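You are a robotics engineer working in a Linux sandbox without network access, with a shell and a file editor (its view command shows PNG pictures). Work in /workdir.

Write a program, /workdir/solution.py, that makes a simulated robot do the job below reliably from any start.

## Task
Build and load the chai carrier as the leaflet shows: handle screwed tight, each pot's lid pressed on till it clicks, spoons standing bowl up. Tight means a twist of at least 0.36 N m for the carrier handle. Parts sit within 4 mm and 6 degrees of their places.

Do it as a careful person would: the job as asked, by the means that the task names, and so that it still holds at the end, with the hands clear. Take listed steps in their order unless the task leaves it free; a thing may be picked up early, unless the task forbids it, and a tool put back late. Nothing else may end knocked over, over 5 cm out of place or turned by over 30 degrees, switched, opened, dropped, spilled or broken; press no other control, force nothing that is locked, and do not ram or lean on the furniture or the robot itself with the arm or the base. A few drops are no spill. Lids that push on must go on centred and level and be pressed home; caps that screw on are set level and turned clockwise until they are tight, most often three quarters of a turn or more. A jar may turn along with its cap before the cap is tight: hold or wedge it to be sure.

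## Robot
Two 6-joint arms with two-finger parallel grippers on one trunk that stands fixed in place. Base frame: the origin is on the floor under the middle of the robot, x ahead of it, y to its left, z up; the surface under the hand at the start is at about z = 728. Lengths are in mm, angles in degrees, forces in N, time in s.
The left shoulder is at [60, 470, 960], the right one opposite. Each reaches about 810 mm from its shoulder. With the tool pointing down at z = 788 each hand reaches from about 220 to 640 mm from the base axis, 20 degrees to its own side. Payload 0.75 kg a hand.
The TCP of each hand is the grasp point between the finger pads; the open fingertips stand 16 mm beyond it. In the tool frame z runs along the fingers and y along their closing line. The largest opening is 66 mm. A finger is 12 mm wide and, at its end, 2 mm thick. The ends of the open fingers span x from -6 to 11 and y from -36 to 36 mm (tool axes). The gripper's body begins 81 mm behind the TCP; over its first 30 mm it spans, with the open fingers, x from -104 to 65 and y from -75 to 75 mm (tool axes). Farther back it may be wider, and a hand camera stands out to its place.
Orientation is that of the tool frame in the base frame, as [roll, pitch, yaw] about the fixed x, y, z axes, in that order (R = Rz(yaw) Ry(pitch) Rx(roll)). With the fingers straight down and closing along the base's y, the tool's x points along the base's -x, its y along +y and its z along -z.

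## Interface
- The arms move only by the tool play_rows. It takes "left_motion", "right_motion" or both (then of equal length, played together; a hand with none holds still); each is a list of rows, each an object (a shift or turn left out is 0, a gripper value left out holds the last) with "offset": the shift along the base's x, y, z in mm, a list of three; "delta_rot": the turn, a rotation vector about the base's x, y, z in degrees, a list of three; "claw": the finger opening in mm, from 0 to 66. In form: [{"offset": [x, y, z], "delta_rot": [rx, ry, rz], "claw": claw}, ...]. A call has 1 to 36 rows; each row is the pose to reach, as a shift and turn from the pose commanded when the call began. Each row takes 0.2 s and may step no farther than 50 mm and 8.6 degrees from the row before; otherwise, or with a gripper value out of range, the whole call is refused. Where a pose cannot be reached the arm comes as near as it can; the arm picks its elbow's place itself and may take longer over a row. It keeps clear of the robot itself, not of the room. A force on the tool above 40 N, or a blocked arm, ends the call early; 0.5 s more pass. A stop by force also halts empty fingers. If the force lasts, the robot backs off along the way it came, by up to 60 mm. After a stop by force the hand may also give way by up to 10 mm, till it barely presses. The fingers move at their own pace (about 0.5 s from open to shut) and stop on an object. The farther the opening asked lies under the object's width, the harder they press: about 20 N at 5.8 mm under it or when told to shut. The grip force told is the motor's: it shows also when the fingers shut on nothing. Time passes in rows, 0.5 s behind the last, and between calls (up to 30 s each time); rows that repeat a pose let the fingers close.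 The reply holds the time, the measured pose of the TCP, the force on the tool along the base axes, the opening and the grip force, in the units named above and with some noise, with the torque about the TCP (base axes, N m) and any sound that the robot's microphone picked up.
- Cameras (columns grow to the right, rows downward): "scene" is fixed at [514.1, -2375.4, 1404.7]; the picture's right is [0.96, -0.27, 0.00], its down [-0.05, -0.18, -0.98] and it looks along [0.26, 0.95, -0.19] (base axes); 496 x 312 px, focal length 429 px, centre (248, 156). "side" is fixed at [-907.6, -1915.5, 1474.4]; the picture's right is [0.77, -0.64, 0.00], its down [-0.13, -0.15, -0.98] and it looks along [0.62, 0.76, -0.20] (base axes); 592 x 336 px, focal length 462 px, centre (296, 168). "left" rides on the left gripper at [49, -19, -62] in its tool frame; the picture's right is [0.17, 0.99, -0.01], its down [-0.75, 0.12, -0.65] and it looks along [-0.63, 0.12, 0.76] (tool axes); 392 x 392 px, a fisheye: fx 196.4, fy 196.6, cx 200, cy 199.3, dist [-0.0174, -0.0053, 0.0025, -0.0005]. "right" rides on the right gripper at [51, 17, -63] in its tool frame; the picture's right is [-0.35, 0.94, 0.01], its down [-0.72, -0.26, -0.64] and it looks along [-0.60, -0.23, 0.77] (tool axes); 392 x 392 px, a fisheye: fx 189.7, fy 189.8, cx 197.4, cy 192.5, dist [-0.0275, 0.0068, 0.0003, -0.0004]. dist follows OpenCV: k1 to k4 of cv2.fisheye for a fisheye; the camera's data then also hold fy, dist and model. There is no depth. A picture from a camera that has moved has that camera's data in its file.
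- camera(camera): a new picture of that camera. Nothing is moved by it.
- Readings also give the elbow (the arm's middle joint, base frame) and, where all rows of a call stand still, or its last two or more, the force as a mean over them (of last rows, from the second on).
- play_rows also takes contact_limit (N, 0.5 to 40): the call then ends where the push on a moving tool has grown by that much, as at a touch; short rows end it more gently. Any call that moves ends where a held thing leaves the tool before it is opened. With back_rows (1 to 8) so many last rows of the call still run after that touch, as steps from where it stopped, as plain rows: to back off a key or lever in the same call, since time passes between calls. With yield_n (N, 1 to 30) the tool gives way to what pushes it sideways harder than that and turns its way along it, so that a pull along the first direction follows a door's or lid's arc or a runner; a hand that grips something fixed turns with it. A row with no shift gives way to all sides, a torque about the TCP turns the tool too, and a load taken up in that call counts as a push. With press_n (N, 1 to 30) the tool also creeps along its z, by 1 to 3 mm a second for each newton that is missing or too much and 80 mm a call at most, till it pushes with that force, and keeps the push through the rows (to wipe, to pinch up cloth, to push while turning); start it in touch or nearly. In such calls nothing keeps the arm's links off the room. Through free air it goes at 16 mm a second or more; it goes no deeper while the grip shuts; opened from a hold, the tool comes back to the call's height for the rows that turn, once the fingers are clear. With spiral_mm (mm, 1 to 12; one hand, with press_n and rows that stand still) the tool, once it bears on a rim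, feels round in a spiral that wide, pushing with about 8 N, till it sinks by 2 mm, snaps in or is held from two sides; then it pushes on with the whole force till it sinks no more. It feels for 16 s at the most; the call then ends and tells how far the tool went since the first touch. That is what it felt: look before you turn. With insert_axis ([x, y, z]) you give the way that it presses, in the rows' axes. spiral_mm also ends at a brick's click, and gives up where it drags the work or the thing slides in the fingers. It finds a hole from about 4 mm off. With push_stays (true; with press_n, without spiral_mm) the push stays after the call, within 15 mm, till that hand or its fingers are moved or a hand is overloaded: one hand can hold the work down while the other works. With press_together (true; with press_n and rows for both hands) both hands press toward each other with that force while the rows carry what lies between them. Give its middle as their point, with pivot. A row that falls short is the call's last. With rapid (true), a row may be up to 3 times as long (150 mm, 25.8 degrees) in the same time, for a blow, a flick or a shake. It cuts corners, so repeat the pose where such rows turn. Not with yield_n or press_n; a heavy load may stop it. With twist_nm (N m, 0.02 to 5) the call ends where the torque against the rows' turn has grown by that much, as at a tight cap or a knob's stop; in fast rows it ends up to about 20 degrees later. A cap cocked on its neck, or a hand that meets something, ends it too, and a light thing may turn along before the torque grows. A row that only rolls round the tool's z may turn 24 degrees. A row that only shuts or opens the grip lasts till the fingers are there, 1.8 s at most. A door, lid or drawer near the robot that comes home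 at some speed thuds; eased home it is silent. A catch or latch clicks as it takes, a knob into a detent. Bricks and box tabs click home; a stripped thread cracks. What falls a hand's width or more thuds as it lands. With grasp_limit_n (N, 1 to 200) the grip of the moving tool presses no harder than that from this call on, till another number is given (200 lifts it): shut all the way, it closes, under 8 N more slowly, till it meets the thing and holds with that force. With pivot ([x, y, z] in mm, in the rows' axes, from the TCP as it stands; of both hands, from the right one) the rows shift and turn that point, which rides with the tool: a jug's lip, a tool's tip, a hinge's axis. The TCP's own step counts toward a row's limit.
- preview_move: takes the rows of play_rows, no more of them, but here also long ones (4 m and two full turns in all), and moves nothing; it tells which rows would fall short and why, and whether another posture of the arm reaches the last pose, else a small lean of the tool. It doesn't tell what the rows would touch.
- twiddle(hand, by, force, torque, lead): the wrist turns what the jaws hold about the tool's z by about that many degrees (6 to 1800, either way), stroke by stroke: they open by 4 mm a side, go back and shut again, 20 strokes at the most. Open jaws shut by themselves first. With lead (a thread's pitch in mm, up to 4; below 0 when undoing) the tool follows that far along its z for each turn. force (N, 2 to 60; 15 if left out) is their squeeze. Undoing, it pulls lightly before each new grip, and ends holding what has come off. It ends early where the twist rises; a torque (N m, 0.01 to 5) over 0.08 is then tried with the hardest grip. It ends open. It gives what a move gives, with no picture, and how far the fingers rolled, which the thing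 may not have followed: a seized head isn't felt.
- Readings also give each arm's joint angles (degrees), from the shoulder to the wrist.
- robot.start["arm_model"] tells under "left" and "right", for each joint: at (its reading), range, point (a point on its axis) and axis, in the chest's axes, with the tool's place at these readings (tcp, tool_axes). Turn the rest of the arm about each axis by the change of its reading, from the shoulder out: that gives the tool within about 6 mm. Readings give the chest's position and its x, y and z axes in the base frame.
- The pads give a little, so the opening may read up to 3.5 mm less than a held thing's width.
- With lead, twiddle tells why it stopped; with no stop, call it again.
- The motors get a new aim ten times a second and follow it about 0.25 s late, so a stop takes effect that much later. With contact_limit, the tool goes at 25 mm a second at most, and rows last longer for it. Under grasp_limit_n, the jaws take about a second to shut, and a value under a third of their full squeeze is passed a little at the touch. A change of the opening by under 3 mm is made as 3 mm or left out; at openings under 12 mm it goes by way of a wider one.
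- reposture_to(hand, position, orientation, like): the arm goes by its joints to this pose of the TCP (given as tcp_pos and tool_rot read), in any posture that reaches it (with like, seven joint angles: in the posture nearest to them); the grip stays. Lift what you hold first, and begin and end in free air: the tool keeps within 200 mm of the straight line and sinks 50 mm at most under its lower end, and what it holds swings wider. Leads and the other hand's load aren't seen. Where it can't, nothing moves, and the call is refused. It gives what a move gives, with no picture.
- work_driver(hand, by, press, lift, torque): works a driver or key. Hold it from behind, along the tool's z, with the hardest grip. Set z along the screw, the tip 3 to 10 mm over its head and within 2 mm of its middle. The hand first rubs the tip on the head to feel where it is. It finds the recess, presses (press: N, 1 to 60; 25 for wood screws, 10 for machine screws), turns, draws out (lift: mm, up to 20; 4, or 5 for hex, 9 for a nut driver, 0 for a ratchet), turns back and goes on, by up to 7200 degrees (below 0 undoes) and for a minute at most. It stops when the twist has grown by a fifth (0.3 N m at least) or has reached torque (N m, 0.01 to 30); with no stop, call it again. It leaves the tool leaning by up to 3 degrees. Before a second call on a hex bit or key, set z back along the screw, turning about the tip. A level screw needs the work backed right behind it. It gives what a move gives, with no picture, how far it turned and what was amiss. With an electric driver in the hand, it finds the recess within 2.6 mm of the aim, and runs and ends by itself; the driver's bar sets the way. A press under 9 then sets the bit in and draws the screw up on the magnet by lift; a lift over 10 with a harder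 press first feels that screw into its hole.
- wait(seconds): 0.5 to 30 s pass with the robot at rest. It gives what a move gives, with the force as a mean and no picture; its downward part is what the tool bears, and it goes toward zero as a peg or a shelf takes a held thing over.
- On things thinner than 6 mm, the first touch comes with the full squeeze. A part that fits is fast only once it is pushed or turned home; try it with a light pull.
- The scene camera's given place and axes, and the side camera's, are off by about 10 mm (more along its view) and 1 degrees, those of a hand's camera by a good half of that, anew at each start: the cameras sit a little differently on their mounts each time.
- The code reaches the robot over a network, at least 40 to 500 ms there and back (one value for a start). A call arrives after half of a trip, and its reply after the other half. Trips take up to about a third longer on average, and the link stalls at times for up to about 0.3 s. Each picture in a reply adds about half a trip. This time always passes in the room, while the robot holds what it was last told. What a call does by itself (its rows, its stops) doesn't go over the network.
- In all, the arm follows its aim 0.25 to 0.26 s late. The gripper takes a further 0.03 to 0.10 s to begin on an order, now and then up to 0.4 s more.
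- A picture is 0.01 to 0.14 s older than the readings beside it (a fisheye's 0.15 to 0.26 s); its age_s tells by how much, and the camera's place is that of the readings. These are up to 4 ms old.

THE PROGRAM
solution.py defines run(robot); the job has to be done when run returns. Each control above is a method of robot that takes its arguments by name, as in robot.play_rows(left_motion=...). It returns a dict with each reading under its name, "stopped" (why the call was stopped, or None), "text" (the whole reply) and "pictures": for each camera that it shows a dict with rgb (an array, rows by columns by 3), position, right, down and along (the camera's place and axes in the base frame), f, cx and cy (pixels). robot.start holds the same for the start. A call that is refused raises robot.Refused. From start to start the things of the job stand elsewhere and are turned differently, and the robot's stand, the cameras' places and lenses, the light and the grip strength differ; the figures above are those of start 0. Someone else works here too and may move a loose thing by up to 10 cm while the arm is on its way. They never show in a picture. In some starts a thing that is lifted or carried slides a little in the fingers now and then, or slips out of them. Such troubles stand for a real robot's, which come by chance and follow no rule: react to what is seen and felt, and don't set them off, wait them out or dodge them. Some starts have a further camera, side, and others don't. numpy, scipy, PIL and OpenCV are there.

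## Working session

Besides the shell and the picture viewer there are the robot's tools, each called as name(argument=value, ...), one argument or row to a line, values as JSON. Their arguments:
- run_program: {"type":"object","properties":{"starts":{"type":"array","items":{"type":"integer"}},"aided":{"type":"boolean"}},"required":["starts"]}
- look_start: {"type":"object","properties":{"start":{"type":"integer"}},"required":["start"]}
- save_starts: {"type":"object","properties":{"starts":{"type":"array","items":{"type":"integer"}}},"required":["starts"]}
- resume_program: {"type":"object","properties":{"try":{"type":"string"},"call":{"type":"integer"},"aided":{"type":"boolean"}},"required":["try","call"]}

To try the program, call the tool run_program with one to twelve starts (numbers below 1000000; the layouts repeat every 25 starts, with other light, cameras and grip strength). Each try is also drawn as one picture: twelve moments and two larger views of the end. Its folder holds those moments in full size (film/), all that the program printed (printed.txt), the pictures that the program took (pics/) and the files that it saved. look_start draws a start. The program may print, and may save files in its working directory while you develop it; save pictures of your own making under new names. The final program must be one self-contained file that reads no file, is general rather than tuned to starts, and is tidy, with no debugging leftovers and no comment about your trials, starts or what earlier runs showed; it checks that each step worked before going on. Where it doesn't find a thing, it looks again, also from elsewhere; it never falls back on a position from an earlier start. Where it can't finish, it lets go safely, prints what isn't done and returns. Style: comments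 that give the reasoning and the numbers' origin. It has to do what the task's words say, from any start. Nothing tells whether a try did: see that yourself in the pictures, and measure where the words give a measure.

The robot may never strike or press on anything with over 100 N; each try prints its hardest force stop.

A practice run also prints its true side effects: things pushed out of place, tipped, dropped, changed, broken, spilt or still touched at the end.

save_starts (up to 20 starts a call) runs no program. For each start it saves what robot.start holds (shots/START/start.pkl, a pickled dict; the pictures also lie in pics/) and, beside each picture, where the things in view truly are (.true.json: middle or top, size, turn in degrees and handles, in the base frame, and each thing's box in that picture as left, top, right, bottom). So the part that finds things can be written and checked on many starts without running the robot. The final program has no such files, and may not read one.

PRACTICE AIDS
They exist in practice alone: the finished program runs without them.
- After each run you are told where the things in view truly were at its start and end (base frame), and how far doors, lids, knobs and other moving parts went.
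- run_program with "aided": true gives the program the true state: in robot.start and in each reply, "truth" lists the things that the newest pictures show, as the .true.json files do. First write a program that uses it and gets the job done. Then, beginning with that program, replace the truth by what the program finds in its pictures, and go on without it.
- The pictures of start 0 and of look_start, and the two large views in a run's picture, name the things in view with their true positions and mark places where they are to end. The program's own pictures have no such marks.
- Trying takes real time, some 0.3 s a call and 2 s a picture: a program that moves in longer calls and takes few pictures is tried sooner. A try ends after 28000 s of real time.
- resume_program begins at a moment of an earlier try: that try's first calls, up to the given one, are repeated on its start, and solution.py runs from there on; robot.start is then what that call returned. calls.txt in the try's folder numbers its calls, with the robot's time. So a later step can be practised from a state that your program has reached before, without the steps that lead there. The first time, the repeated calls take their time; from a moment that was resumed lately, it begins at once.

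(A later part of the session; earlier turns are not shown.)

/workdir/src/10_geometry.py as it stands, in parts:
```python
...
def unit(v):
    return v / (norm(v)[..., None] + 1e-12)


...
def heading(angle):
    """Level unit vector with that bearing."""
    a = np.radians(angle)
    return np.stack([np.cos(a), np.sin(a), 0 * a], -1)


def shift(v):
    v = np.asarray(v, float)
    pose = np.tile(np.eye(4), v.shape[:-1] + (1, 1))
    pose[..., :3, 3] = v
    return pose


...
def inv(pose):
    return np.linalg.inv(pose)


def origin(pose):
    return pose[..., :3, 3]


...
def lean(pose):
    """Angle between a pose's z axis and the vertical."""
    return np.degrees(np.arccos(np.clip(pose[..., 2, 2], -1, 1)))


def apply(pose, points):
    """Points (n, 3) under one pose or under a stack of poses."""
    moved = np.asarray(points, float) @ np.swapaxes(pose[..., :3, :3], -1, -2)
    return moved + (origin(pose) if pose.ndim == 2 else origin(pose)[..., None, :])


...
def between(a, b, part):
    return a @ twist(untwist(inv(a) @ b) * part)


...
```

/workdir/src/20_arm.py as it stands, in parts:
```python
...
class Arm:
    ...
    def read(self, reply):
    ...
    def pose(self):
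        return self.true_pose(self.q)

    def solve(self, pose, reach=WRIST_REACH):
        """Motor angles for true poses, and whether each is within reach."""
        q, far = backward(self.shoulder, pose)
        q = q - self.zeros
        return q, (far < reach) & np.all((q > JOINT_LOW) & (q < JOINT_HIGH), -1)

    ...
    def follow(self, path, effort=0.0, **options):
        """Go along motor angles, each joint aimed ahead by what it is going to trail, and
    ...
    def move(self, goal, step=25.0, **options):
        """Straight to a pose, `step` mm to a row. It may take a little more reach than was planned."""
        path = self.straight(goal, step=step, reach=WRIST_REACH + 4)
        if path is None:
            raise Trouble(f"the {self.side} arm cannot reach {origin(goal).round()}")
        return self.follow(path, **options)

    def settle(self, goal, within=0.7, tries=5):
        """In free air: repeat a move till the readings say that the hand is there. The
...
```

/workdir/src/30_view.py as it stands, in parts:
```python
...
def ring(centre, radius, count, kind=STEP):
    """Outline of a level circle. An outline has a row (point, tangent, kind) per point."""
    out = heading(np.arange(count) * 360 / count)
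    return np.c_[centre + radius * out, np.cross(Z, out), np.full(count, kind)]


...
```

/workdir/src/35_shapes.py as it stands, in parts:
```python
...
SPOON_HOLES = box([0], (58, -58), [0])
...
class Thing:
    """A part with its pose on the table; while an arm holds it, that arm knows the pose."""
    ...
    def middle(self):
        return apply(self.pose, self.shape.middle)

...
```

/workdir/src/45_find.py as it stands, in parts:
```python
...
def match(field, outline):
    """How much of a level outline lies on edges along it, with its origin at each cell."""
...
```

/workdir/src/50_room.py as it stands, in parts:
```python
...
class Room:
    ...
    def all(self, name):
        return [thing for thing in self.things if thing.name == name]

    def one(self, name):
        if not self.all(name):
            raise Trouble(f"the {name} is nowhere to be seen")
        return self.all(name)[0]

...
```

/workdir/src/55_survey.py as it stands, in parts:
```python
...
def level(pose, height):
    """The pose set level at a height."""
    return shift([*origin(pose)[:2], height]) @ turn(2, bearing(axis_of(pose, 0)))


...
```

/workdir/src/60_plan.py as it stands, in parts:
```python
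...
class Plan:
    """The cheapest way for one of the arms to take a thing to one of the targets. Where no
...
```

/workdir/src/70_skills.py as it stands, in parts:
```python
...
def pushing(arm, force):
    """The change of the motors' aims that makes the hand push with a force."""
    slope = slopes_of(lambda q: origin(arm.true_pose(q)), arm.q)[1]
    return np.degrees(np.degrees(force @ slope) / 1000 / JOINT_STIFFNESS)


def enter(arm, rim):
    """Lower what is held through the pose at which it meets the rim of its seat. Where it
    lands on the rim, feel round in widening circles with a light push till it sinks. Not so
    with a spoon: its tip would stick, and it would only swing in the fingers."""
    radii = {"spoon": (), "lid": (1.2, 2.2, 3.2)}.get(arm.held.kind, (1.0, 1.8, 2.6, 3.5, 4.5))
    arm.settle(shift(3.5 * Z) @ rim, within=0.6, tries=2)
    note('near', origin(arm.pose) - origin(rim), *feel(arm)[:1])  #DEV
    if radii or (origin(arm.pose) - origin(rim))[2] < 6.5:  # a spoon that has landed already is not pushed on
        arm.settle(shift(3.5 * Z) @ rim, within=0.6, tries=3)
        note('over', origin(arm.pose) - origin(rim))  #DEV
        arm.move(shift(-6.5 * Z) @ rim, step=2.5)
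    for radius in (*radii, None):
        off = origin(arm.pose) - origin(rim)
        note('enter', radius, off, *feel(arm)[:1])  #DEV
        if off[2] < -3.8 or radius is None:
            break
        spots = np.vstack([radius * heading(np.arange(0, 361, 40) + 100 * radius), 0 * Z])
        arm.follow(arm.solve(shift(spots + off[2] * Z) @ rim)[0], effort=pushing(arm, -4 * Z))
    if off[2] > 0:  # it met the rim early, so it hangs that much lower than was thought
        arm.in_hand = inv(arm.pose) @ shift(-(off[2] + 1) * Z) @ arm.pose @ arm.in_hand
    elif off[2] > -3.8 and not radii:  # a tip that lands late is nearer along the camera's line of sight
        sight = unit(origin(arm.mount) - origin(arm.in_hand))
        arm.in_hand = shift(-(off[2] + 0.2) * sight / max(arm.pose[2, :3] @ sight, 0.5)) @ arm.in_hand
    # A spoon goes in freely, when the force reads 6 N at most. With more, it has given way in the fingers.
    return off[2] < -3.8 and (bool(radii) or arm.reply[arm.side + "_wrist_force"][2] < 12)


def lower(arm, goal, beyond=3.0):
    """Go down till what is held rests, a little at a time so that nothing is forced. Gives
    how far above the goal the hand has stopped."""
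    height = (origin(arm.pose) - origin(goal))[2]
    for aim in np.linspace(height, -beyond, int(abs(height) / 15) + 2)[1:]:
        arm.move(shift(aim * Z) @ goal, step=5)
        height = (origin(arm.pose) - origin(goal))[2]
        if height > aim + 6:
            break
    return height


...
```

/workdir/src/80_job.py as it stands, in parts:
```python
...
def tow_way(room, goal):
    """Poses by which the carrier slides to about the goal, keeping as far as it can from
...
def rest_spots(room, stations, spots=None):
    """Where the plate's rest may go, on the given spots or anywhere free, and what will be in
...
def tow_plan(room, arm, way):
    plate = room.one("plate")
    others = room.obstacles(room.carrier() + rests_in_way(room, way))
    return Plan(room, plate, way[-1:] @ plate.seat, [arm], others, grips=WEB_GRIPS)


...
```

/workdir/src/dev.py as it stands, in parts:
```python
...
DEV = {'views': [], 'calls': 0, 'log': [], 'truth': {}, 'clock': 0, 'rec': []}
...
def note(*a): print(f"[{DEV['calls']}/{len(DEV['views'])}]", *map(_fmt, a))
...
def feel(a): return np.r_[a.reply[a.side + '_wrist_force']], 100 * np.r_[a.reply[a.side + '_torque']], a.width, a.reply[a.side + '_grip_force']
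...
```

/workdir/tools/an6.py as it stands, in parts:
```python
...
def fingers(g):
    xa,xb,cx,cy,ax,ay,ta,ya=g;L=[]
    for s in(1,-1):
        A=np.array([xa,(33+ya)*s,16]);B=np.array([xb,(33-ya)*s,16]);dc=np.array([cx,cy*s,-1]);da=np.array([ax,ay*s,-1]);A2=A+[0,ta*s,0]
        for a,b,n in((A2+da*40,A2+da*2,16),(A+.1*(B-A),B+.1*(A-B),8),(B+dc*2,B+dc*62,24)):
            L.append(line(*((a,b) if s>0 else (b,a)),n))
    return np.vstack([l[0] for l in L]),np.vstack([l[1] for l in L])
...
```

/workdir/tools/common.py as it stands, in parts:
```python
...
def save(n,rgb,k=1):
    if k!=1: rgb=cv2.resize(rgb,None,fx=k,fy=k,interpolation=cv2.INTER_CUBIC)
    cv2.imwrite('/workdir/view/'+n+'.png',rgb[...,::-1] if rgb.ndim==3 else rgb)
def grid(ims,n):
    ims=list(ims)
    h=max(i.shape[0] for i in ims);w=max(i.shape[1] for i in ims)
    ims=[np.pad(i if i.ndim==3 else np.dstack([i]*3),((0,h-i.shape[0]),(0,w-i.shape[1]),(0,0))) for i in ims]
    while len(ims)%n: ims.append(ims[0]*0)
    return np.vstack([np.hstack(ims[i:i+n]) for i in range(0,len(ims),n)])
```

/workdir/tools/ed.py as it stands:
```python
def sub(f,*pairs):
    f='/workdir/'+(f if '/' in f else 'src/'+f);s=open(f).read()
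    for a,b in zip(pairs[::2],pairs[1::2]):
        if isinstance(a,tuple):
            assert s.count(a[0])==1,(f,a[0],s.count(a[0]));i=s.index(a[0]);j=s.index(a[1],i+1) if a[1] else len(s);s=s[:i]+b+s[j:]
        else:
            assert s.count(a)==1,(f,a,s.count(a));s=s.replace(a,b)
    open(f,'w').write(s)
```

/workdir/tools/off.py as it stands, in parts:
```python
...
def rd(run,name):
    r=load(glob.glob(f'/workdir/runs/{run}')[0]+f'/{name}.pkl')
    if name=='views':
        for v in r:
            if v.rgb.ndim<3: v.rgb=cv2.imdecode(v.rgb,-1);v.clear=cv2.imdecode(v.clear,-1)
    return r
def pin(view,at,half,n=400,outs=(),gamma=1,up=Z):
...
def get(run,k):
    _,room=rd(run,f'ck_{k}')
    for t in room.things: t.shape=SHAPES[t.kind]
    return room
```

```bash
cd /workdir; cat src/90_run.py; sed -n 420,520p src/80_job.py; grep -n -i "spoon\|socket" src/35_shapes.py
```

```text
# --------------------------------------------------------------------------------------
# Running the steps, and recovering from trouble.
# --------------------------------------------------------------------------------------
def set_aside(room, arm):
    """Put what is held back where it came from, or else on any free spot."""
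    thing = arm.held
    turns = ANY_TURN if thing.kind in ROUND else HALF_TURN
    spots = arm.taken_from[None]
    if thing.kind not in ("plate", "spoon"):  # these two go nowhere but on their rest or block
        spots = spots[clearance(spots, thing.shape.pieces, room.obstacles()) > 0]
        spots = np.vstack([spots, free_spots(room, thing, room.obstacles())])
    put_down(room, arm, best_place(room, arm, (spots[:, None] @ turns).reshape(-1, 4, 4)))


def set_down_anyhow(room, arm):
    """The last resort: go over the spot that the thing came from, if there is a way, and lower
    it till it rests on whatever is below, or as far as the arm can."""
    arm.guess_command()
    arm.fix_command()
    hands = np.array([arm.taken_from @ inv(arm.in_hand), arm.taken_at])  # as it stood, or as it was taken
    q, ok = arm.solve(shift(np.outer((0, 30, 70, 120, 200), Z)) @ hands[:, None])
    for goal in [goal for goal in q[:, 1:][ok[:, 1:] & ok[:, :1]] if room.route(arm, goal) is not None][:1]:
        with contextlib.suppress(Trouble):
            room.travel(arm, goal)
    if arm.held:
        lowest = apply(arm.pose @ arm.in_hand, arm.held.shape.corners)[:, 2].min()
        with contextlib.suppress(Trouble):
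            lower(arm, shift((room.table - lowest) * Z) @ arm.pose)
    release(arm)


def clear_hands(room):
    """Let go of everything without dropping it, and take the hands away."""
    for arm in sorted(room.arms, key=lambda arm: bool(arm.held and arm.held.seat is None)):
        for unload in (set_aside, set_aside, set_down_anyhow, set_down_anyhow):
            try:
                if arm.held and arm.held.seat is None:
                    unload(room, arm)
                elif not room.is_parked(arm):
                    release(arm)
                room.park(arm)
                break
            except Exception as trouble:
                note('CLEARING', repr(trouble), '>'.join(f.name for f in traceback.extract_tb(trouble.__traceback__)[1:]))  #DEV
                print(f"While clearing the {arm.side} hand: {trouble}.")
                room.failed.append(arm.pose)


TRIES = 5


def attempt(robot, room, what, step, *args):
    """Do a step; after trouble, let go, see how things stand now, and try again."""
    for tries in range(TRIES):
        try:
            if tries and room.ground is not None:
                look_again(room, everywhere=tries > 1)
            step(room, *args)
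            checkpoint(room)  #DEV
            room.failed, room.reserve = [], RESERVE
            return True
        except Exception as trouble:  # also a refused call, or a fit that breaks down on some picture
            print(f"Trouble with {what}: {trouble}.")
            note('TROUBLE', type(trouble).__name__, 'at', '>'.join(f.name for f in traceback.extract_tb(trouble.__traceback__)[1:]))  #DEV
            room.failed += [arm.pose for arm in room.arms if not room.is_parked(arm)]
            clear_hands(room)
    return False


def run(robot):
    room = Room(robot)
    steps = [("the parts found", prepare)] + STEPS
    room, steps = resume(robot, room, steps)  #DEV
    while steps and (attempt(robot, room, *steps[0]) or steps[0][1] is clear_way):  # that one can wait
        steps.pop(0)
    steps += [step for step in LAST_STEPS if "rest" in room.homes and not attempt(robot, room, *step)]
    clear_hands(room)
    print("Not done: " + "; ".join(step[0] for step in steps) + "." if steps else "The carrier is built and loaded.")
    grips = [frame(apply(handle.pose, (BAR_HEIGHT + 3) * Z), -Z, way * axis_of(handle.pose, 0)) for way in (1, -1)]
    q, ok = arm.solve(np.array(grips))
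    return grips[np.where(ok & (q[:, 5] > -160), q[:, 5], np.inf).argmin()]


def stand_handle(room, handle, height, along):
    """Note how high the handle stands on the stud, and which way its bar points."""
    base = room.one("base")
    handle.seat = shift(height * Z) @ turn(2, bearing(along) - bearing(axis_of(base.pose, 0)))
    handle.pose = base.pose @ handle.seat


def find_bar(room, arm, handle):
    """Look how the handle stands on the stud; it may have turned any way."""
    views, height = [arm.look()], origin(handle.seat)[2]
    found = max((refit(Thing("handle", handle.pose @ turn(2, yaw)), views, slack=(5, 5, 3, 1, 1, 12))
                 for yaw in range(0, 180, 9)), key=lambda found: found.merit)
    note('bar', found.merit, apply(inv(room.one("base").pose), origin(found.pose)), bearing(axis_of(found.pose, 0)), tsay('handle'))  #DEV
    record('seen', views[0].index, 'handle', found.pose)  #DEV
    if found.merit < 1:
        if height > PLATE_SEAT:  # it has not been turned yet, so it may have toppled
            handle.seat, room.in_work = None, handle
        raise Trouble("the handle is not seen on the stud")
    stand_handle(room, handle, height, axis_of(found.pose, 0))
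    handle.pose = found.pose


def screw_on_handle(room):
    """One hand holds the carrier by its plate while the other turns the bar from above. A hand
    that works alone presses the carrier onto the table instead: 8 N hold it against some 1 N m."""
    insert(room, "handle", THREAD_START * Z)
    handle, plate = room.one("handle"), room.one("plate")
    arm = room.nearest_arm(handle.middle)
    holders = [other for other in room.arms if other is not arm]
    if holders:
        room.fixtures.append(rod(apply(handle.pose, 270 * Z), apply(handle.pose, 370 * Z), 130, 30))  # the turning hand
        plan = Plan(room, plate, plate.pose[None], holders, grips=WEB_GRIPS)
        room.fixtures.pop()
        grasp(room, plan)
    arm.grip(44)
    room.travel(arm, arm.solve(shift(BACK * Z) @ on_bar(arm, handle))[0])
    find_bar(room, arm, handle)
    goal = on_bar(arm, handle)
    room.travel(arm, arm.solve(shift(BACK * Z) @ goal)[0])
    for _ in range(14):  # half a turn each; the thread is about four turns long
        arm.move(goal, step=10)
        arm.settle(goal, within=1.2, tries=2)
        if not 13 < arm.grip(0) < 23:
            raise Trouble("the fingers missed the handle's bar")
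        begin = arm.q[5]
        tight = turn_bar(arm, 3 if holders else 8) >= TIGHT
        note('stroke', arm.q[5], origin(arm.pose) - origin(goal), *feel(arm), tsay('handle'), tsay('base'))  #DEV
        goal = goal @ turn(2, arm.q[5] - begin) @ shift((arm.q[5] - begin) / 360 * PITCH * Z)
        stand_handle(room, handle, PLATE_SEAT, axis_of(goal, 0))
        arm.grip(44)
        arm.move(shift(32 * Z) @ goal, step=12)
        if tight:
            break
        back = arm.q - 180 * np.eye(6)[5]
        if all(arm.follow(np.linspace(arm.q, back, 24)) for _ in range(2)):
            raise Trouble("the hand is stopped as it turns back for the next stroke")
        goal = goal @ turn(2, 180)
    if holders:
        release(holders[0], 20)
        move_carrier(room, plate.pose @ inv(plate.seat))
    else:
        find_carrier(room)
    if not tight:
        raise Trouble("the handle turns but does not come tight")


# The leaflet's steps. Far holes are filled before near ones, which would be in the hand's way.
POTS = (("white", 40), ("green", -40))
SPOONS = list(zip(("far", "near"), SPOON_HOLES + SPOON_SEAT * Z))
STEPS = [
    ("the sleeve on the stud", insert, "sleeve", TRAY_FLOOR * Z),
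    ("the ring plate on the base", fit_plate),
    ("the carrier within reach", bring_near),
    ("the handle screwed on tight", screw_on_handle),
    *[(f"glass {i + 1} in its hole", insert, "glass", spot)
      for i, spot in enumerate(box((50, -50, -128), (40, -40), [TRAY_FLOOR]))],
    ("the plate's rest out of the way", clear_way, np.inf),
    *[(f"the {colour} pot in its hole", insert, colour + " pot", [128, y, TRAY_FLOOR]) for colour, y in POTS],
    *[(f"the {colour} lid pressed on", insert, colour + " lid", [128, y, 66]) for colour, y in POTS],
    *[(f"the {which} spoon in its hole", insert, "spoon", spot) for which, spot in SPOONS],
]
# These are done even where the work had to be broken off.
LAST_STEPS = [
    ("the carrier and the plate's rest back in their places", put_back),
    ("the spoons' lean checked", right_spoons),
]


95:SPOON_HOLES = box([0], (58, -58), [0])
99:                          + [ring(c, 3.4, 8) for c in SPOON_HOLES] + [rectangle(162.2, 74.2, 0)])
103:BAR_HEIGHT = 131.2  # the axis of the handle's wooden bar above its socket's mouth
104:BOWL_MIDDLE = 102 * Z  # of a spoon, from its tip
125:                  + [(at + TRAY_FLOOR * Z, at + 19 * Z, 8.5, 8.5) for at in SPOON_HOLES],
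135:    "spoon": Shape(lathe((0, 86, 2.55)), ovals=[(BOWL_MIDDLE, np.array([12, 3.5, 18]))],
137:    # Not parts of the carrier: the plate's rest, and the block that the spoons stand in.
164:        return self.kind == "spoon" and lean(self.pose) < 20
168:        return self.kind in ("glass", "pot", "sleeve", "spoon") and lean(self.pose) > 45
```

```bash
cd /workdir/tools; cat > x.py <<'E'
from off import *
R='083_start7035'
V=rd(R,'views');rec=rd(R,'rec');room=get(R,15)
ims=[]
for k in (120,122,123,124,126,128,129,130,131):
    v=V[k]
    P=[r[3] for r in rec if r[0]=='carrier' and r[3][0]==k]
    P=P[-1][2] if P else Pl
    Pl=P
    H=[r[3][2] for r in rec if r[0]=='hold' and r[3][0]==k]
    hs=apply(P,SPOON_HOLES);h=hs[hs[:,0].argmax()]
    outs=[ring(h,3.4,10)]+[apply(x,np.outer([0,10,20],Z)) for x in H]
    print(k,v.eye-h,[origin(x)-h for x in H],[lean(x) for x in H])
    ims.append(pin(v,h+10*Z,55,400,outs,.7))
save('a',grid(ims,3))
E
python3 x.py
```

```text
120 [ 73.47  53.89 107.97] [array([ 2.7 ,  1.61, 29.65])] [np.float64(1.4692095528830196)]
122 [ 72.5   52.7  128.31] [array([ 2.71,  0.25, 32.09])] [np.float64(0.6699162437914822)]
123 [ 70.9   51.31 126.49] [array([ 1.8 , -0.14, 30.06])] [np.float64(1.123229694225656)]
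124 [ 62.93  64.37 125.92] [array([ 3.09,  1.37, 30.41])] [np.float64(0.6273477632678826)]
126 [ 60.78  63.37 122.52] [array([ 1.51,  0.41, 29.92])] [np.float64(0.68508939068042)]
128 [ 71.22  51.52 122.26] [array([ 4.38,  1.93, 29.5 ])] [np.float64(2.4796849812771744)]
129 [ 71.69  52.24 125.11] [array([13.49,  5.42, 37.5 ])] [np.float64(9.717001982818562)]
130 [ 60.91  65.22 106.5 ] [array([ 1.67,  1.04, 31.61])] [np.float64(0.6120489789384508)]
131 [92.68 93.19 67.81] [] []
```

View /workdir/view/a.png

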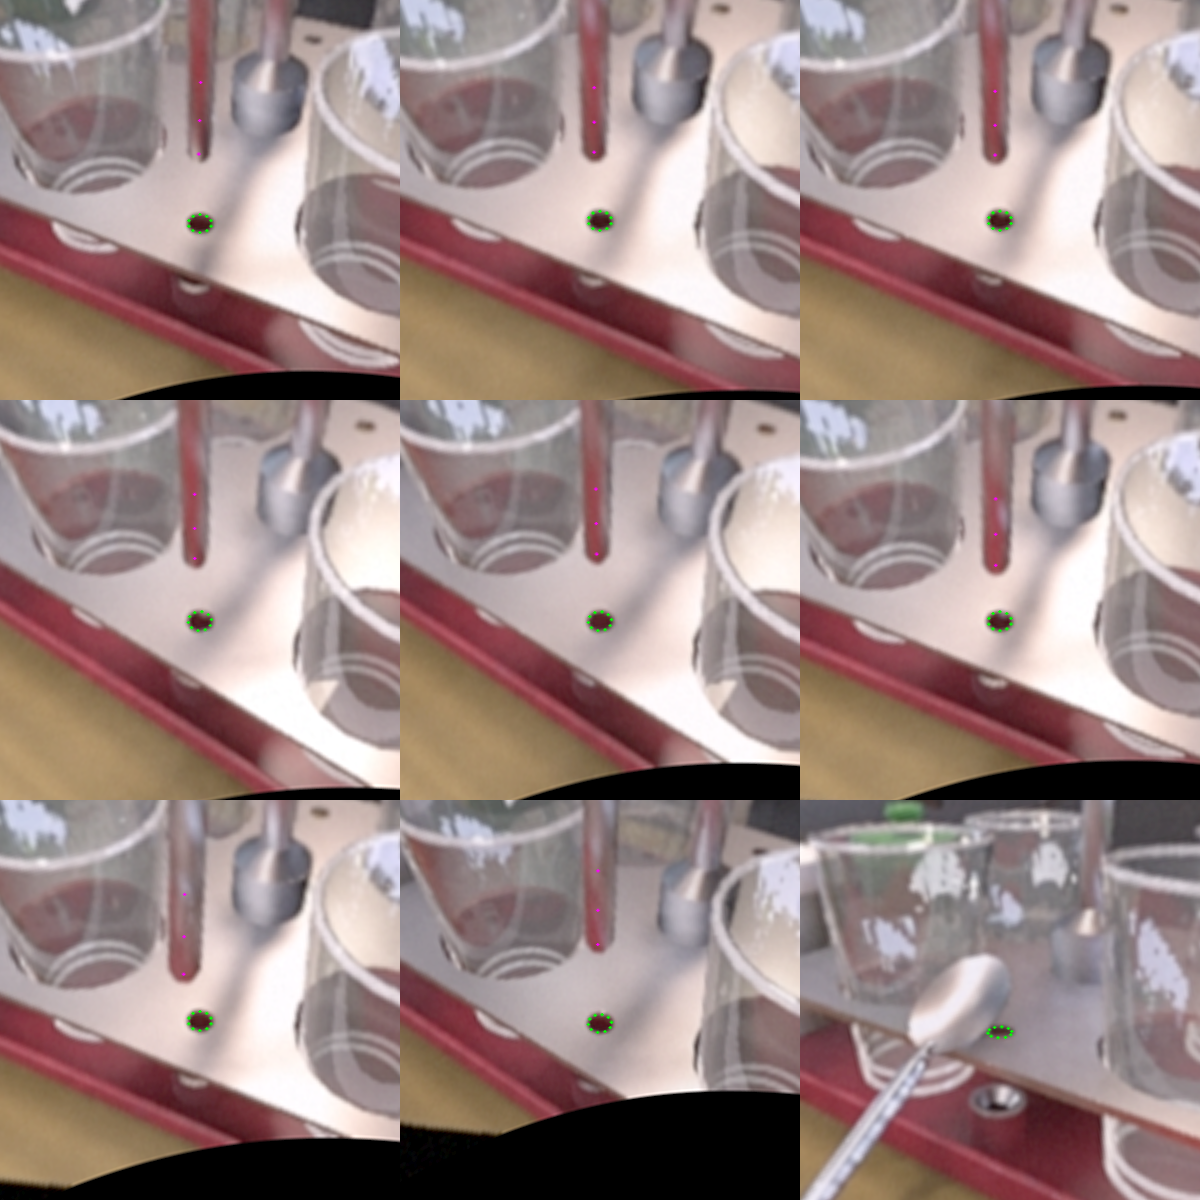

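```bash
cd /workdir/tools; cat > x.py <<'E'
from off import *
R='083_start7035'
L=rd(R,'log')
for c,n,kw,r in L:
    if 705<=c<=718 or 770<=c<=784:
        m=kw.get('left_motion')
        print(c,n,len(m) if m else '',np.array(m[-1].get('offset',0)) if m else '',r.get('left_tcp_pos'),r.get('left_wrist_force'),r.get('left_torque'),r.get('left_joint angles'),r.get('stopped'))
E
python3 x.py; cd ..; cat src/20_arm.py | sed -n 60,219p; grep -h "spoon shows" runs/07[0-9]*/printed.txt runs/08*/printed.txt | awk '{print $NF}' | sort -n | tr '\n' ' '
```

```text
705 play_rows 18 [ -0.95 108.26 -67.51] [419.6, 108.1, 878.4] [4.0, -1.5, 3.7] [-0.01, 0.27, -0.14] [30.3, 52.8, 0.0, 53.3, 41.7, 98.9, -116.3] None
706 camera   None None None None None
707 play_rows 4 [ -1.75  -4.19 -25.02] [417.5, 106.7, 848.7] [-15.6, 10.4, 1.5] [0.12, 0.07, -0.17] [30.4, 55.9, 0.0, 53.5, 41.9, 97.2, -117.0] None
708 play_rows 2 [ 4.98 -3.17 27.67] [420.5, 104.6, 855.8] [7.0, -3.4, -5.6] [-0.03, -0.06, 0.03] [30.4, 55.6, 0.0, 52.4, 41.9, 97.6, -116.3] None
709 play_rows 2 [-2.63  1.29  7.07] [420.3, 104.4, 864.5] [17.6, -10.7, -5.2] [0.02, -0.32, 0.14] [30.5, 54.7, 0.0, 52.4, 41.9, 98.1, -115.7] None
710 play_rows 4 [ 0.51 -0.24 26.52] [418.6, 104.9, 888.1] [-1.6, 0.4, -6.1] [0.01, -0.28, 0.17] [30.5, 52.5, 0.0, 52.1, 42.5, 100.0, -114.1] None
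711 camera   None None None None None
712 play_rows 4 [-0.25  1.76 -2.89] [420.4, 106.1, 889.9] [20.1, -12.1, -2.5] [-0.01, 0.24, -0.16] [31.7, 49.4, 0.0, 54.5, 37.1, 96.5, -113.0] None
713 camera   None None None None None
714 play_rows 4 [ -2.07   1.23 -49.42] [419.5, 106.5, 861.3] [1.8, -1.6, 3.9] [0.03, 0.25, -0.09] [31.8, 51.1, 0.0, 56.6, 36.6, 93.2, -114.9] None
715 play_rows 2 [ 0.43 -1.8   2.29] [418.1, 105.8, 859.6] [-15.5, 9.9, 0.8] [0.01, -0.23, 0.08] [31.9, 51.6, 0.0, 56.4, 37.1, 93.6, -114.9] None
716 play_rows 5 [ -0.99   0.45 -11.76] [419.5, 104.3, 851.8] [2.2, -1.3, 3.6] [0.07, 0.09, -0.04] [31.9, 52.5, 0.0, 56.2, 37.1, 92.7, -115.4] None
717 play_rows 4 [  0.38   1.02 -10.88] [419.6, 103.1, 850.6] [-2.8, 3.2, 12.5] [0.22, 0.34, -0.09] [31.9, 52.6, 0.0, 56.4, 37.5, 92.4, -115.6] None
718 play_rows 4 [ 3.98 -2.53 57.6 ] [418.7, 105.0, 872.7] [-0.6, 1.1, -6.6] [-0.18, -0.24, 0.18] [31.9, 50.5, 0.0, 55.8, 37.0, 94.6, -114.3] None
770 play_rows 4 [ -3.46   2.37 -51.7 ] [415.7, 105.7, 862.3] [0.5, -1.0, 3.4] [0.19, 0.14, -0.19] [30.8, 53.4, 0.0, 55.0, 41.1, 96.6, -116.2] None
771 play_rows 5 [-0.12 -0.15 -9.5 ] [416.3, 105.6, 853.4] [3.5, -2.1, 3.4] [0.12, 0.22, -0.18] [30.8, 54.1, 0.0, 55.2, 41.1, 95.8, -116.9] None
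772 play_rows 4 [ -0.15  -0.13 -10.12] [416.1, 105.2, 848.3] [-7.0, 5.0, 9.5] [0.21, -0.11, 0.13] [30.7, 54.7, 0.0, 55.4, 41.6, 95.3, -117.5] None
773 play_rows 5 [ -1.12  -0.68 -11.5 ] [413.4, 100.8, 844.3] [-6.3, 3.2, 11.8] [0.09, 0.29, -0.19] [31.2, 55.2, 0.0, 55.4, 41.9, 94.9, -118.4] None
774 play_rows 5 [ 5.68 -0.32 68.24] [416.6, 105.6, 874.5] [-1.1, -0.3, -6.5] [-0.15, -0.22, 0.22] [30.8, 52.5, 0.0, 54.2, 41.0, 97.8, -115.6] None
775 play_rows 4 [ 0.2  -0.41 16.66] [418.5, 105.8, 894.4] [-3.7, 1.0, -5.8] [-0.05, -0.25, 0.21] [30.6, 51.2, 0.0, 52.9, 41.6, 99.6, -113.9] None
776 camera   None None None None None
777 play_rows 6 [-0.57  1.74 -6.9 ] [417.6, 107.8, 888.2] [18.6, -9.5, -4.6] [0.13, 0.16, -0.25] [27.6, 49.2, 0.0, 62.8, 51.4, 94.0, -113.6] None
778 camera   None None None None None
779 play_rows 4 [ -0.82  -3.41 -46.58] [417.8, 105.6, 860.4] [-13.6, 8.4, 2.1] [0.02, 0.24, -0.14] [27.7, 52.3, 0.0, 62.7, 51.5, 92.2, -115.6] None
780 play_rows 2 [-1.26  0.52  0.24] [417.5, 105.7, 859.5] [-14.5, 8.0, 2.6] [0.15, -0.26, 0.2] [27.7, 52.4, 0.0, 62.6, 51.5, 92.3, -115.9] None
781 play_rows 5 [  1.03  -0.65 -10.44] [418.2, 104.5, 850.6] [-10.3, 5.4, 3.6] [-0.02, 0.24, -0.21] [27.8, 53.6, 0.0, 62.1, 51.5, 91.9, -116.4] None
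782 play_rows 4 [ -2.96   1.55 -13.1 ] [417.7, 103.9, 844.5] [1.6, -0.1, 8.4] [0.16, 0.05, -0.15] [27.8, 54.2, 0.0, 62.3, 51.8, 91.3, -117.3] None
783 play_rows 5 [  1.92   3.25 -12.07] [416.6, 107.9, 826.5] [-5.3, 3.0, 4.1] [-0.08, 0.23, -0.14] [27.5, 56.0, 0.0, 62.5, 51.3, 90.7, -118.3] None
784 play_rows 2 [-0.  0.  0.] [417.2, 108.6, 825.7] [-6.8, 4.4, 3.3] [-0.07, 0.23, -0.17] [27.6, 56.0, 0.0, 62.5, 51.0, 90.6, -118.3] None
        start = robot.start
        self.nominal = shift(np.add(start["arm_model"][side]["point"][1], start["chest position"]))
        # What calibration corrects: the shoulder's place, the joints' zeros, the camera.
        self.shoulder, self.zeros = self.nominal, np.zeros(6)
        self.heard = ""  # the sounds during this arm's moves
        self.read(start)
        self.told_mount = inv(self.reading) @ told_pose(start["pictures"][side])
        self.mount, self.mount_firmness = self.told_mount, np.eye(6)
        self.extra_trail = np.zeros((2, 6))
        self.guess_command()
        self.lens_radius = self.grey = None
        self.held = self.in_hand = self.held_width = None  # the thing in the fingers, its pose and width there
        self.taken_from = self.taken_at = None  # its pose and the hand's when it was taken

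    def read(self, reply):
        self.reply = reply
        self.heard += reply.get("heard") or ""
        self.reading = shift(reply[self.side + "_tcp_pos"])
        self.reading[:3, :3] = Rotation.from_euler(
            "xyz", reply[self.side + "_tool_rot"], degrees=True).as_matrix()
        self.width = reply[self.side + "_gripper_width"]
        # The told joint angles come in tenths of a degree, a millimetre at the hand.
        self.q = backward(self.nominal, self.reading)[0]

    def true_pose(self, q):
        return forward(self.shoulder, q + self.zeros)

    @property
    def pose(self):
        return self.true_pose(self.q)

    def solve(self, pose, reach=WRIST_REACH):
        """Motor angles for true poses, and whether each is within reach."""
        q, far = backward(self.shoulder, pose)
        q = q - self.zeros
        return q, (far < reach) & np.all((q > JOINT_LOW) & (q < JOINT_HIGH), -1)

    def outward(self, point):
        return bearing(point - origin(self.shoulder))

    def play(self, commands, claw=None, **options):
        """Send commanded poses as rows. Tells why the robot stopped early, if it did."""
        poses = [self.command]
        for pose in commands:  # split what exceeds a row's 50 mm or 8.6 degrees
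            last, step = poses[-1], untwist(inv(poses[-1]) @ pose)
            parts = int(max(norm(step[:3]) / 48, norm(step[3:]) / 8.2)) + 1
            poses += [between(last, pose, (i + 1) / parts) for i in range(parts)]
        for first in range(1, len(poses), 20):  # 20 rows turn less than half a turn
            chunk, rows = poses[first:first + 20], []
            for pose in chunk:
                rows.append({"offset": (origin(pose) - origin(self.command)).tolist(),
                             "delta_rot": untwist(pose @ inv(self.command))[3:].tolist()})
                if claw is not None:
                    rows[-1]["claw"] = float(np.clip(claw, 0, WIDE_OPEN))
            self.read(self.robot.play_rows(**{self.side + "_motion": rows}, **options))
            self.command = chunk[-1]
            short = [text for key, text in self.reply.items() if "out of reach" in key]
            for arm in (self, self.partner) if self.reply["stopped"] or short else ():
                arm.guess_command()
            if self.held and self.width < 0.55 * self.held_width:
                raise Trouble(f"the {self.let_go().name} has slipped out of the fingers")
            if self.reply["stopped"] or short:
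                return self.reply["stopped"] or short[0]
        return None

    def let_go(self):
        """Count the held thing as standing on its own from now on."""
        thing, self.held = self.held, None
        thing.pose = self.pose @ self.in_hand
        return thing

    def guess_command(self):
        """Rows count from the commanded pose, which is not told. At the start and after a
        stop of either arm it lies about where the arm stands, less its sag."""
        self.command = forward(self.nominal, self.q - trails(self.q).mean(0))
        self.command_known = False
        self.sense = np.zeros(6)  # the way each joint moved last
        self.effort = 0.0

    def fix_command(self):
        """Make the commanded pose known again by naming it outright."""
        if self.command_known:
            return
        angles = Rotation.from_matrix(self.command[:3, :3]).as_euler("xyz", degrees=True)
        try:
            self.read(self.robot.reposture_to(
                hand=self.side, position=origin(self.command).tolist(), orientation=angles.tolist(),
                like=list(self.reply[self.side + "_joint angles"])))
        except self.robot.Refused:
            return
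        self.command_known = not self.reply["stopped"]

    def aim(self):
        return backward(self.nominal, self.command)[0]

    def follow(self, path, effort=0.0, **options):
        """Go along motor angles, each joint aimed ahead by what it is going to trail, and
        by `effort` more. A joint that need not move keeps its aim; nor is it turned back
        through its whole friction for a trifle."""
        self.fix_command()
        at, aim, aims = self.q.copy(), self.aim() - self.effort, []
        for q in path:
            moves = np.abs(q - at + 0.03 * self.sense) > 0.07
            self.sense[moves] = np.sign(q - at)[moves]
            at[moves] = q[moves]
            aim = np.where(moves, at - np.choose(self.sense > 0, trails(q) + self.extra_trail), aim)
            aims.append(aim + effort)
        self.effort = effort
        # One more row at the end: the arm follows a quarter of a second late.
        return self.play(forward(self.nominal, aims + aims[-1:]), **options)

    def straight(self, goal, start=None, step=25.0, reach=WRIST_REACH):
        """Motor angles along a straight line to a pose, or None where that leaves the reach."""
        path = [self.q if start is None else start]
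        begin = self.true_pose(path[0])
        way = untwist(inv(begin) @ goal)
        count = int(max(norm(way[:3]) / step, norm(way[3:]) / min(step / 2, 6))) + 1
        for i in range(count):
            q, ok = self.solve(begin @ twist(way * (i + 1) / count), reach)
            if not ok or np.abs(q - path[-1]).max() > 30:
                return None
            path.append(q)
        return path[1:]

    def move(self, goal, step=25.0, **options):
        """Straight to a pose, `step` mm to a row. It may take a little more reach than was planned."""
        path = self.straight(goal, step=step, reach=WRIST_REACH + 4)
        if path is None:
            raise Trouble(f"the {self.side} arm cannot reach {origin(goal).round()}")
        return self.follow(path, **options)

    def settle(self, goal, within=0.7, tries=5):
        """In free air: repeat a move till the readings say that the hand is there. The
        motors' aims come in steps, so each try lands anew within about 0.6 mm."""
        wanted = self.solve(goal)[0]
        for _ in range(tries):
            miss, asked = origin(self.pose) - origin(goal), wanted - self.q
            if norm(miss[:2]) < within and abs(miss[2]) < within + 1:
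                break
            self.move(goal, step=12.0)
            # Friction differs from place to place: allow for most of what was missed here.
            learnt = 0.5 * np.clip(self.q - wanted, -0.4, 0.4) * np.array([asked < -0.1, asked > 0.1])
            self.extra_trail = np.clip(self.extra_trail + learnt, -0.7, 0.7)

    def grip(self, opening, **options):
        self.play([self.command] * 2, claw=opening, **options)
        return self.width

    def strength(self):
        """How hard the empty fingers can squeeze."""
        opening = self.width
        self.grip(0, grasp_limit_n=200)
        force = self.reply[self.side + "_grip_force"]
        self.grip(opening)
        return force

    def look(self):
        return View(self, self.robot.camera(camera=self.side)["pictures"][self.side])


0.57 0.66 0.69 0.7 0.71 0.71 0.72 0.73 0.74 0.77 0.8 0.87 0.87 0.88 0.88 0.9 0.92 0.92 0.93 0.93 0.94 0.94 0.95 0.97 0.98 1.0 1.0 1.01 1.01 1.02 1.03 1.06 1.1 1.1 1.1 1.11 1.11 1.12 1.13 1.13 1.14 1.15 1.16 1.17 1.18 1.18 1.18 1.18 1.19 1.2 1.2 1.21 1.22 1.22 1.23 1.26 1.27 1.28 1.28 1.29 1.29 1.29 1.32 1.32 1.32 1.37 1.37 1.37 1.38 1.38 1.38 1.4 1.4 1.41 1.41 1.42 1.42 1.44 1.45 1.45 1.45 1.46 1.46 1.46 1.47 1.48 1.49 1.5 1.5 1.51 1.51 1.52 1.55 1.55 1.69 
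```

```bash
cd /workdir/tools; cat > x.py <<'E'
from off import *
import re
for d in sorted(glob.glob('/workdir/runs/0[78][0-9]_*/log.pkl')):
    R=d.split('/')[-2]
    if int(R[:3])<72: continue
    L={c:(n,kw,r) for c,n,kw,r in rd(R,'log')}
    lines=open(d.replace('log.pkl','printed.txt')).read().split('\n')
    sp=False
    for i,l in enumerate(lines):
        if 'hold ' in l: sp='hold spoon' in l
        if sp and '] down' in l:
            e=lines[i-1]
            if '] enter' not in e: continue
            c0=int(re.match(r'\[(\d+)',e)[1]);c1=int(re.match(r'\[(\d+)',l)[1])
            off=np.fromstring(re.findall(r'\[([^\]]*)\]',e)[1],sep=' ')
            if c0 not in L: continue
            side='left' if 'left_motion' in L[c0][1] else 'right'
            z0=L[c0][2][side+'_tcp_pos'][2]
            print(R[:3],R[9:],c0,'T' if 'True' in l else 'F',' '.join('%.1f/%.0f'%(L[c][2][side+'_tcp_pos'][2]-z0+off[2],L[c][2][side+'_wrist_force'][2]) for c in range(c0,c1+1)),end=' | ')
    print()
E
python3 x.py | sed 's/| 0[0-9][0-9] [0-9]* /| /g'
```

```text
072 223 810 T -10.9/0 -19.7/4 -26.3/4 | 835 T -6.5/5 -16.1/5 -26.4/4 | 
073 235 1158 T -6.5/6 -17.3/6 -28.0/6 | 
074 234 773 T -6.9/4 -17.4/4 -27.4/4 | 796 F -0.7/8 | 805 T -6.3/4 -16.7/4 -26.6/5 | 
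074 235 809 F -1.0/10 | 818 F -0.8/9 | 824 T -6.4/4 -16.4/4 -25.9/7 | 850 T -8.1/4 -19.0/4 -29.1/4 | 
074 239 591 T -6.6/4 -16.3/4 -26.5/4 | 616 T -6.2/5 -16.1/5 -26.6/4 | 
074 241 787 F -0.6/8 | 796 T -8.6/3 -17.4/3 -25.0/3 | 821 T -7.3/4 -20.3/2 -27.9/4 | 
074 242 817 T -5.2/4 -14.9/2 -27.1/3 | 841 F -0.4/10 | 850 T -6.1/4 -15.3/4 -25.7/4 | 
074 243 732 T -5.0/4 -12.7/5 -29.8/2 | 758 F -0.9/10 | 767 F -1.4/10 | 775 T -6.1/5 -16.3/4 -26.7/4 | 
074 244 709 T -7.4/4 -18.9/4 -27.2/5 | 732 F -0.7/8 | 741 F -0.5/6 | 752 T -5.0/4 -15.0/3 -27.4/4 | 
074 245 951 F -1.0/8 | 956 T -8.0/4 -16.4/4 -27.5/2 | 981 T -6.9/5 -17.0/6 -27.1/6 | 

074 247 767 T -11.2/0 -22.0/2 -28.3/4 | 
074 249 714 T -7.4/5 -18.0/4 -25.5/5 | 737 T -7.6/4 -18.8/4 -27.7/5 | 
074 250 789 F -1.0/9 | 794 T -6.3/5 -18.9/3 -26.7/2 | 819 T -6.6/4 -17.2/4 -29.1/4 | 
075 247 790 F 12.1/15 | 796 T -7.3/4 -17.3/5 -28.1/4 | 


078 1000 755 T -6.9/4 -18.4/4 -28.0/5 | 868 F -1.4/10 | 873 T -6.0/4 -16.5/5 -26.4/4 | 
078 1001 774 T -8.4/0 -17.1/5 -27.7/4 | 798 T -7.0/4 -16.7/5 -26.7/6 | 
078 1002 798 F -3.8/3 | 807 F 3.0/9 | 814 F -2.6/4 | 823 T -8.2/4 -22.0/4 -31.7/4 | 846 T -5.4/3 -16.0/5 -26.6/4 | 

078 1004 793 F -1.2/8 | 801 T -7.0/4 -19.1/4 -27.2/6 | 822 T -6.3/4 -16.4/4 -27.0/5 | 
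078 1005 769 T -5.4/2 -16.5/3 -26.2/4 | 792 T -6.4/3 -15.9/4 -26.2/5 | 
078 1006 788 T -5.7/4 -16.2/4 -26.6/4 | 813 F -1.4/14 | 821 T -6.7/5 -17.3/5 -27.2/5 | 
078 1007 766 T -5.4/5 -16.3/5 -26.4/4 | 791 T -6.7/5 -17.1/5 -25.7/4 | 
078 1008 770 T -7.4/5 -18.6/5 -28.8/4 | 790 T -6.4/4 -17.3/4 -27.3/5 | 
078 1009 886 T -7.3/5 -15.0/3 -29.5/4 | 911 F -0.3/9 | 918 T -5.6/5 -16.5/4 -26.7/4 | 
078 1010 958 F -1.0/9 | 967 T -6.8/3 -18.7/4 -27.0/7 | 994 T -7.2/4 -17.2/4 -26.3/6 | 
078 1011 736 T -7.4/4 -19.0/3 -28.8/5 | 757 F 0.2/11 | 766 F -1.7/8 | 771 F -0.6/9 | 776 T -6.0/4 -16.8/4 -26.5/7 | 
079 1000 758 T -7.3/5 -17.8/4 -29.1/3 | 780 T -7.1/4 -17.7/3 -27.6/4 | 
080 1012 763 T -7.2/5 -18.8/4 -27.4/4 | 787 T -5.4/6 -15.3/5 -26.1/5 | 
080 1013 786 T -7.7/3 -20.3/2 -30.6/3 | 813 F -0.6/11 | 821 T -4.0/5 -14.2/3 -26.6/5 | 
080 1014 610 F -1.0/10 | 616 T -6.1/4 -17.1/3 -25.7/4 | 641 T -5.8/5 -15.9/5 -27.1/6 | 
080 1015 799 T -6.8/5 -16.0/5 -27.1/3 | 820 F -1.0/10 | 825 T -8.0/4 -18.3/4 -27.5/6 | 
080 1016 797 T -7.4/3 -17.1/3 -26.3/4 | 824 F -0.3/11 | 833 T -6.3/3 -17.2/4 -26.7/5 | 
080 1017 846 T -6.2/3 -16.6/4 -28.7/3 | 870 T -6.7/4 -17.3/4 -27.2/4 | 
080 1018 775 T -6.2/4 -16.2/4 -26.3/4 | 800 T -6.3/4 -15.4/4 -25.7/5 | 
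080 1019 745 T -6.5/4 -15.9/4 -27.5/4 | 765 T -7.2/3 -17.0/5 -28.9/3 | 
080 1020 770 T -6.8/5 -17.7/4 -28.1/4 | 795 T -5.5/4 -15.7/5 -27.2/6 | 

080 1022 770 F 0.0/8 | 778 T -8.1/3 -16.5/4 -27.6/4 | 798 T -5.1/4 -15.8/5 -26.8/5 | 
080 1023 778 F -1.9/8 | 787 T -6.5/2 -15.5/5 -26.2/5 | 810 T -7.1/4 -17.0/5 -27.9/5 | 


083 1024 819 T -8.8/3 -18.0/5 -26.3/4 | 843 F -1.6/11 | 852 T -7.0/6 -16.7/4 -27.5/5 | 
083 2000 773 F 0.0/8 | 781 T -4.7/5 -15.4/4 -25.3/4 | 803 T -6.0/3 -16.1/4 -26.5/4 | 
083 2526 814 T -8.1/4 -19.8/4 -27.9/5 | 835 T -7.4/5 -17.2/5 -27.1/4 | 
083 3052 723 T -4.7/4 -15.9/4 -27.0/5 | 746 T -7.9/3 -18.2/5 -26.0/5 | 
083 4029 800 T -6.1/1 -18.0/4 -27.6/5 | 820 T -5.4/5 -16.0/4 -27.4/4 | 
083 4555 808 T -5.4/4 -16.3/4 -27.4/4 | 830 T -6.0/5 -17.7/2 -26.3/5 | 
083 5006 799 T -7.2/3 -16.2/4 -26.7/5 | 822 T -5.6/6 -15.7/4 -27.3/4 | 
083 5532 760 T -5.5/5 -15.6/4 -26.4/4 | 783 T -6.0/5 -16.5/3 -26.4/5 | 
083 6058 753 T -7.5/4 -18.4/4 -27.6/4 | 779 T -6.0/4 -16.0/4 -26.3/4 | 
083 6509 732 T -6.2/4 -16.6/4 -26.9/4 | 757 T -6.7/4 -17.4/5 -28.0/5 | 
083 7035 708 F 7.3/-6 | 716 F -5.8/4 -7.0/12 | 726 F -6.9/4 -7.2/13 | 736 F -6.7/3 -7.6/12 | 746 F -6.0/4 -8.3/10 | 755 F -7.2/2 -8.5/11 | 765 F -8.9/7 -10.0/14 | 771 F -5.8/3 -10.9/10 -14.9/12 | 781 T -5.8/4 -11.9/8 -29.9/4 | 806 T -7.8/5 -18.0/4 -29.5/4 | 
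```

```bash
cd /workdir/tools; cp -r ../src ../src_bak_083; cat > e.py <<'E'
from ed import *
s=open('/workdir/src/70_skills.py').read()
a=s.index('def enter(arm, rim):');b=s.index('def lower(arm, goal')
new='''def hangs_lower(arm, by):
    arm.in_hand = inv(arm.pose) @ shift(-by * Z) @ arm.pose @ arm.in_hand


def enter(arm, rim):
    """Lower what is held through the pose at which it meets the rim of its seat; tells whether
    it went in. Where it lands on the rim, feel round in widening circles with a light push."""
    if arm.held.kind == "spoon":
        return enter_tip(arm, rim)
    radii = (1.2, 2.2, 3.2) if arm.held.kind == "lid" else (1.0, 1.8, 2.6, 3.5, 4.5)
    arm.settle(shift(3.5 * Z) @ rim, within=0.6)
    note('over', origin(arm.pose) - origin(rim))  #DEV
    arm.move(shift(-6.5 * Z) @ rim, step=2.5)
    for radius in (*radii, None):
        off = origin(arm.pose) - origin(rim)
        note('enter', radius, off, *feel(arm)[:1])  #DEV
        if off[2] < -3.8 or radius is None:
            break
        spots = np.vstack([radius * heading(np.arange(0, 361, 40) + 100 * radius), 0 * Z])
        arm.follow(arm.solve(shift(spots + off[2] * Z) @ rim)[0], effort=pushing(arm, -4 * Z))
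    if off[2] > 0:  # it met the rim that much too early
        hangs_lower(arm, off[2] + 1)
    return off[2] < -3.8


def enter_tip(arm, rim):
    """A spoon cannot feel round: its tip would stick, and it would swing in the fingers. It goes in
    freely, with the force reading 6 N at most, or not at all; then its landing tells where the tip is."""
    def height():
        return (origin(arm.pose) - origin(rim))[2]

    lowest = np.inf
    for _ in range(2):
        arm.settle(shift(3.5 * Z) @ rim, within=0.6, tries=1)
        lowest = min(lowest, height())
    note('near', lowest, origin(arm.pose) - origin(rim), *feel(arm)[:1])  #DEV
    if lowest < 6.5:  # else it has landed already
        arm.settle(shift(3.5 * Z) @ rim, within=0.6, tries=3)
        for depth, step, least_push in ((6.5, 2.5, -np.inf), (16.5, 5, 7)):
            arm.move(shift(-depth * Z) @ rim, step=step)
            note('enter', depth, origin(arm.pose) - origin(rim), *feel(arm)[:1])  #DEV
            push = arm.reply[arm.side + "_wrist_force"][2]
            if height() > 2.7 - depth and push > least_push:
                break
            if push >= 12:  # the hand got down only since the spoon gave way in the fingers
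                return False
        else:
            return True
    if height() > 0:
        hangs_lower(arm, height() + 1)
    else:  # a tip that lands late is nearer along the camera's line of sight
        sight = unit(origin(arm.mount) - origin(arm.in_hand))
        arm.in_hand = shift(-(height() + 0.2) * sight / max(arm.pose[2, :3] @ sight, 0.5)) @ arm.in_hand
    return False


'''
open('/workdir/src/70_skills.py','w').write(s[:a]+new+s[b:])
E
python3 e.py
cat > x.py <<'E'
from off import *
import resource
def mb(): return resource.getrusage(0).ru_maxrss//1000
room=get('083_start3503',2)
print(mb(),[(t.name,t.middle.round()) for t in room.things],room.homes.keys(),room.centre)
if not room.all('rest'):
    room.things.append(Thing('rest',level(get('083_start3503',0).one('plate').pose,room.table)))
room.homes['rest']=level(room.one('rest').pose,room.table)
near, far = room.homes["rest"], room.homes["base"]
onward = max(np.clip(origin(near)[0], 358, 405) - origin(near)[0], -30)
goal = between(near, far, onward / (origin(far) - origin(near))[0])
t=time.time()
rest, way = room.one("rest"), tow_way(room, goal);print('way',mb(),time.time()-t)
pulls = {arm: tow_plan(room, arm, way).cost for arm in room.arms};print(pulls.values(),mb(),time.time()-t)
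spots, later = rest_spots(room, way[-1:]);print(len(spots),len(later),mb(),time.time()-t)
for arm in room.arms:
    p=Plan(room, rest, spots, [arm], later);print(p.cost,mb(),time.time()-t)
E
python3 x.py; free -m; cat /sys/fs/cgroup/memory.max /sys/fs/cgroup/memory.events /sys/fs/cgroup/memory.peak; nproc; ls -la --time-style=full-iso ../runs/083_start3503 ../runs/083_start3052/ck_[1-4].pkl
```

```text
100 [('plate', array([549.,  60., 761.])), ('bowl', array([ 414., -443.,  747.])), ('bowl', array([ 524., -387.,  747.])), ('leaflet', array([733.,  73., 862.])), ('leaflet', array([ 686., -633.,  862.])), ('base', array([549.,  60., 749.])), ('glass', array([691., 359., 763.])), ('glass', array([ 531., -257.,  764.])), ('glass', array([486., 311., 763.])), ('glass', array([567., 383., 763.])), ('glass', array([346., 364., 764.])), ('glass', array([322., 269., 764.])), ('block', array([ 294., -232.,  739.])), ('green lid', array([ 408., -312.,  735.])), ('white lid', array([ 643., -295.,  736.])), ('green pot', array([ 423., -197.,  755.])), ('white pot', array([417., 380., 756.])), ('handle', array([ 273., -210.,  798.])), ('sleeve', array([549.,  60., 743.])), ('spoon', array([ 310., -283.,  787.])), ('spoon', array([ 295., -239.,  787.]))] dict_keys(['base']) [367.28  29.29 721.33]
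[0/0] tow gap 26.9
way 127 0.24332332611083984
dict_values([np.float64(0.4741520412956471), np.float64(1.0234853806962207)]) 127 0.46857476234436035
312 3561 190 1.690702199935913
1.023903059730017 692 11.504988431930542
1.2024746703775382 706 16.713533401489258
               total        used        free      shared  buff/cache   available
Mem:            3984         414        3416          13         427        3570
Swap:              0           0           0
2
-rw-r--r-- 1 agent agent 246580 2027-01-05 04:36:41.477020612 +0000 ../runs/083_start3052/ck_1.pkl
-rw-r--r-- 1 agent agent 246743 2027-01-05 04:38:12.837826638 +0000 ../runs/083_start3052/ck_2.pkl
-rw-r--r-- 1 agent agent 269609 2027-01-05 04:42:42.544839580 +0000 ../runs/083_start3052/ck_3.pkl
-rw-r--r-- 1 agent agent 269597 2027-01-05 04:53:56.200867994 +0000 ../runs/083_start3052/ck_4.pkl

../runs/083_start3503:
total 2340
drwxr-xr-x   4 agent agent    4096 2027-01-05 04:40:40.360834426 +0000 .
drwxr-xr-x 271 agent agent   12288 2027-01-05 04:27:27.520800986 +0000 ..
-rw-r--r--   1 agent agent    3994 1970-01-01 00:00:00.000000000 +0000 calls.txt
-rw-r--r--   1 agent agent  245732 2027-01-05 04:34:29.957926172 +0000 ck_0.pkl
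-rw-r--r--   1 agent agent  246693 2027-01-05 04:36:39.007035305 +0000 ck_1.pkl
-rw-r--r--   1 agent agent  246856 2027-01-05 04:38:20.165847950 +0000 ck_2.pkl
drwxr-xr-x   2 agent agent    4096 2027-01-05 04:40:39.948834409 +0000 film
-rw-r--r--   1 agent agent 1461517 1970-01-01 00:00:00.000000000 +0000 film.png
drwxr-xr-x   2 agent agent    4096 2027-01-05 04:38:31.334119318 +0000 pics
-rw-r--r--   1 agent agent    2812 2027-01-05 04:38:42.228829444 +0000 printed.txt
-rw-r--r--   1 agent agent  152822 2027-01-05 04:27:01.936755923 +0000 solution.pycat: /sys/fs/cgroup/memory.max: No such file or directory
cat: /sys/fs/cgroup/memory.events: No such file or directory
cat: /sys/fs/cgroup/memory.peak: No such file or directory
```

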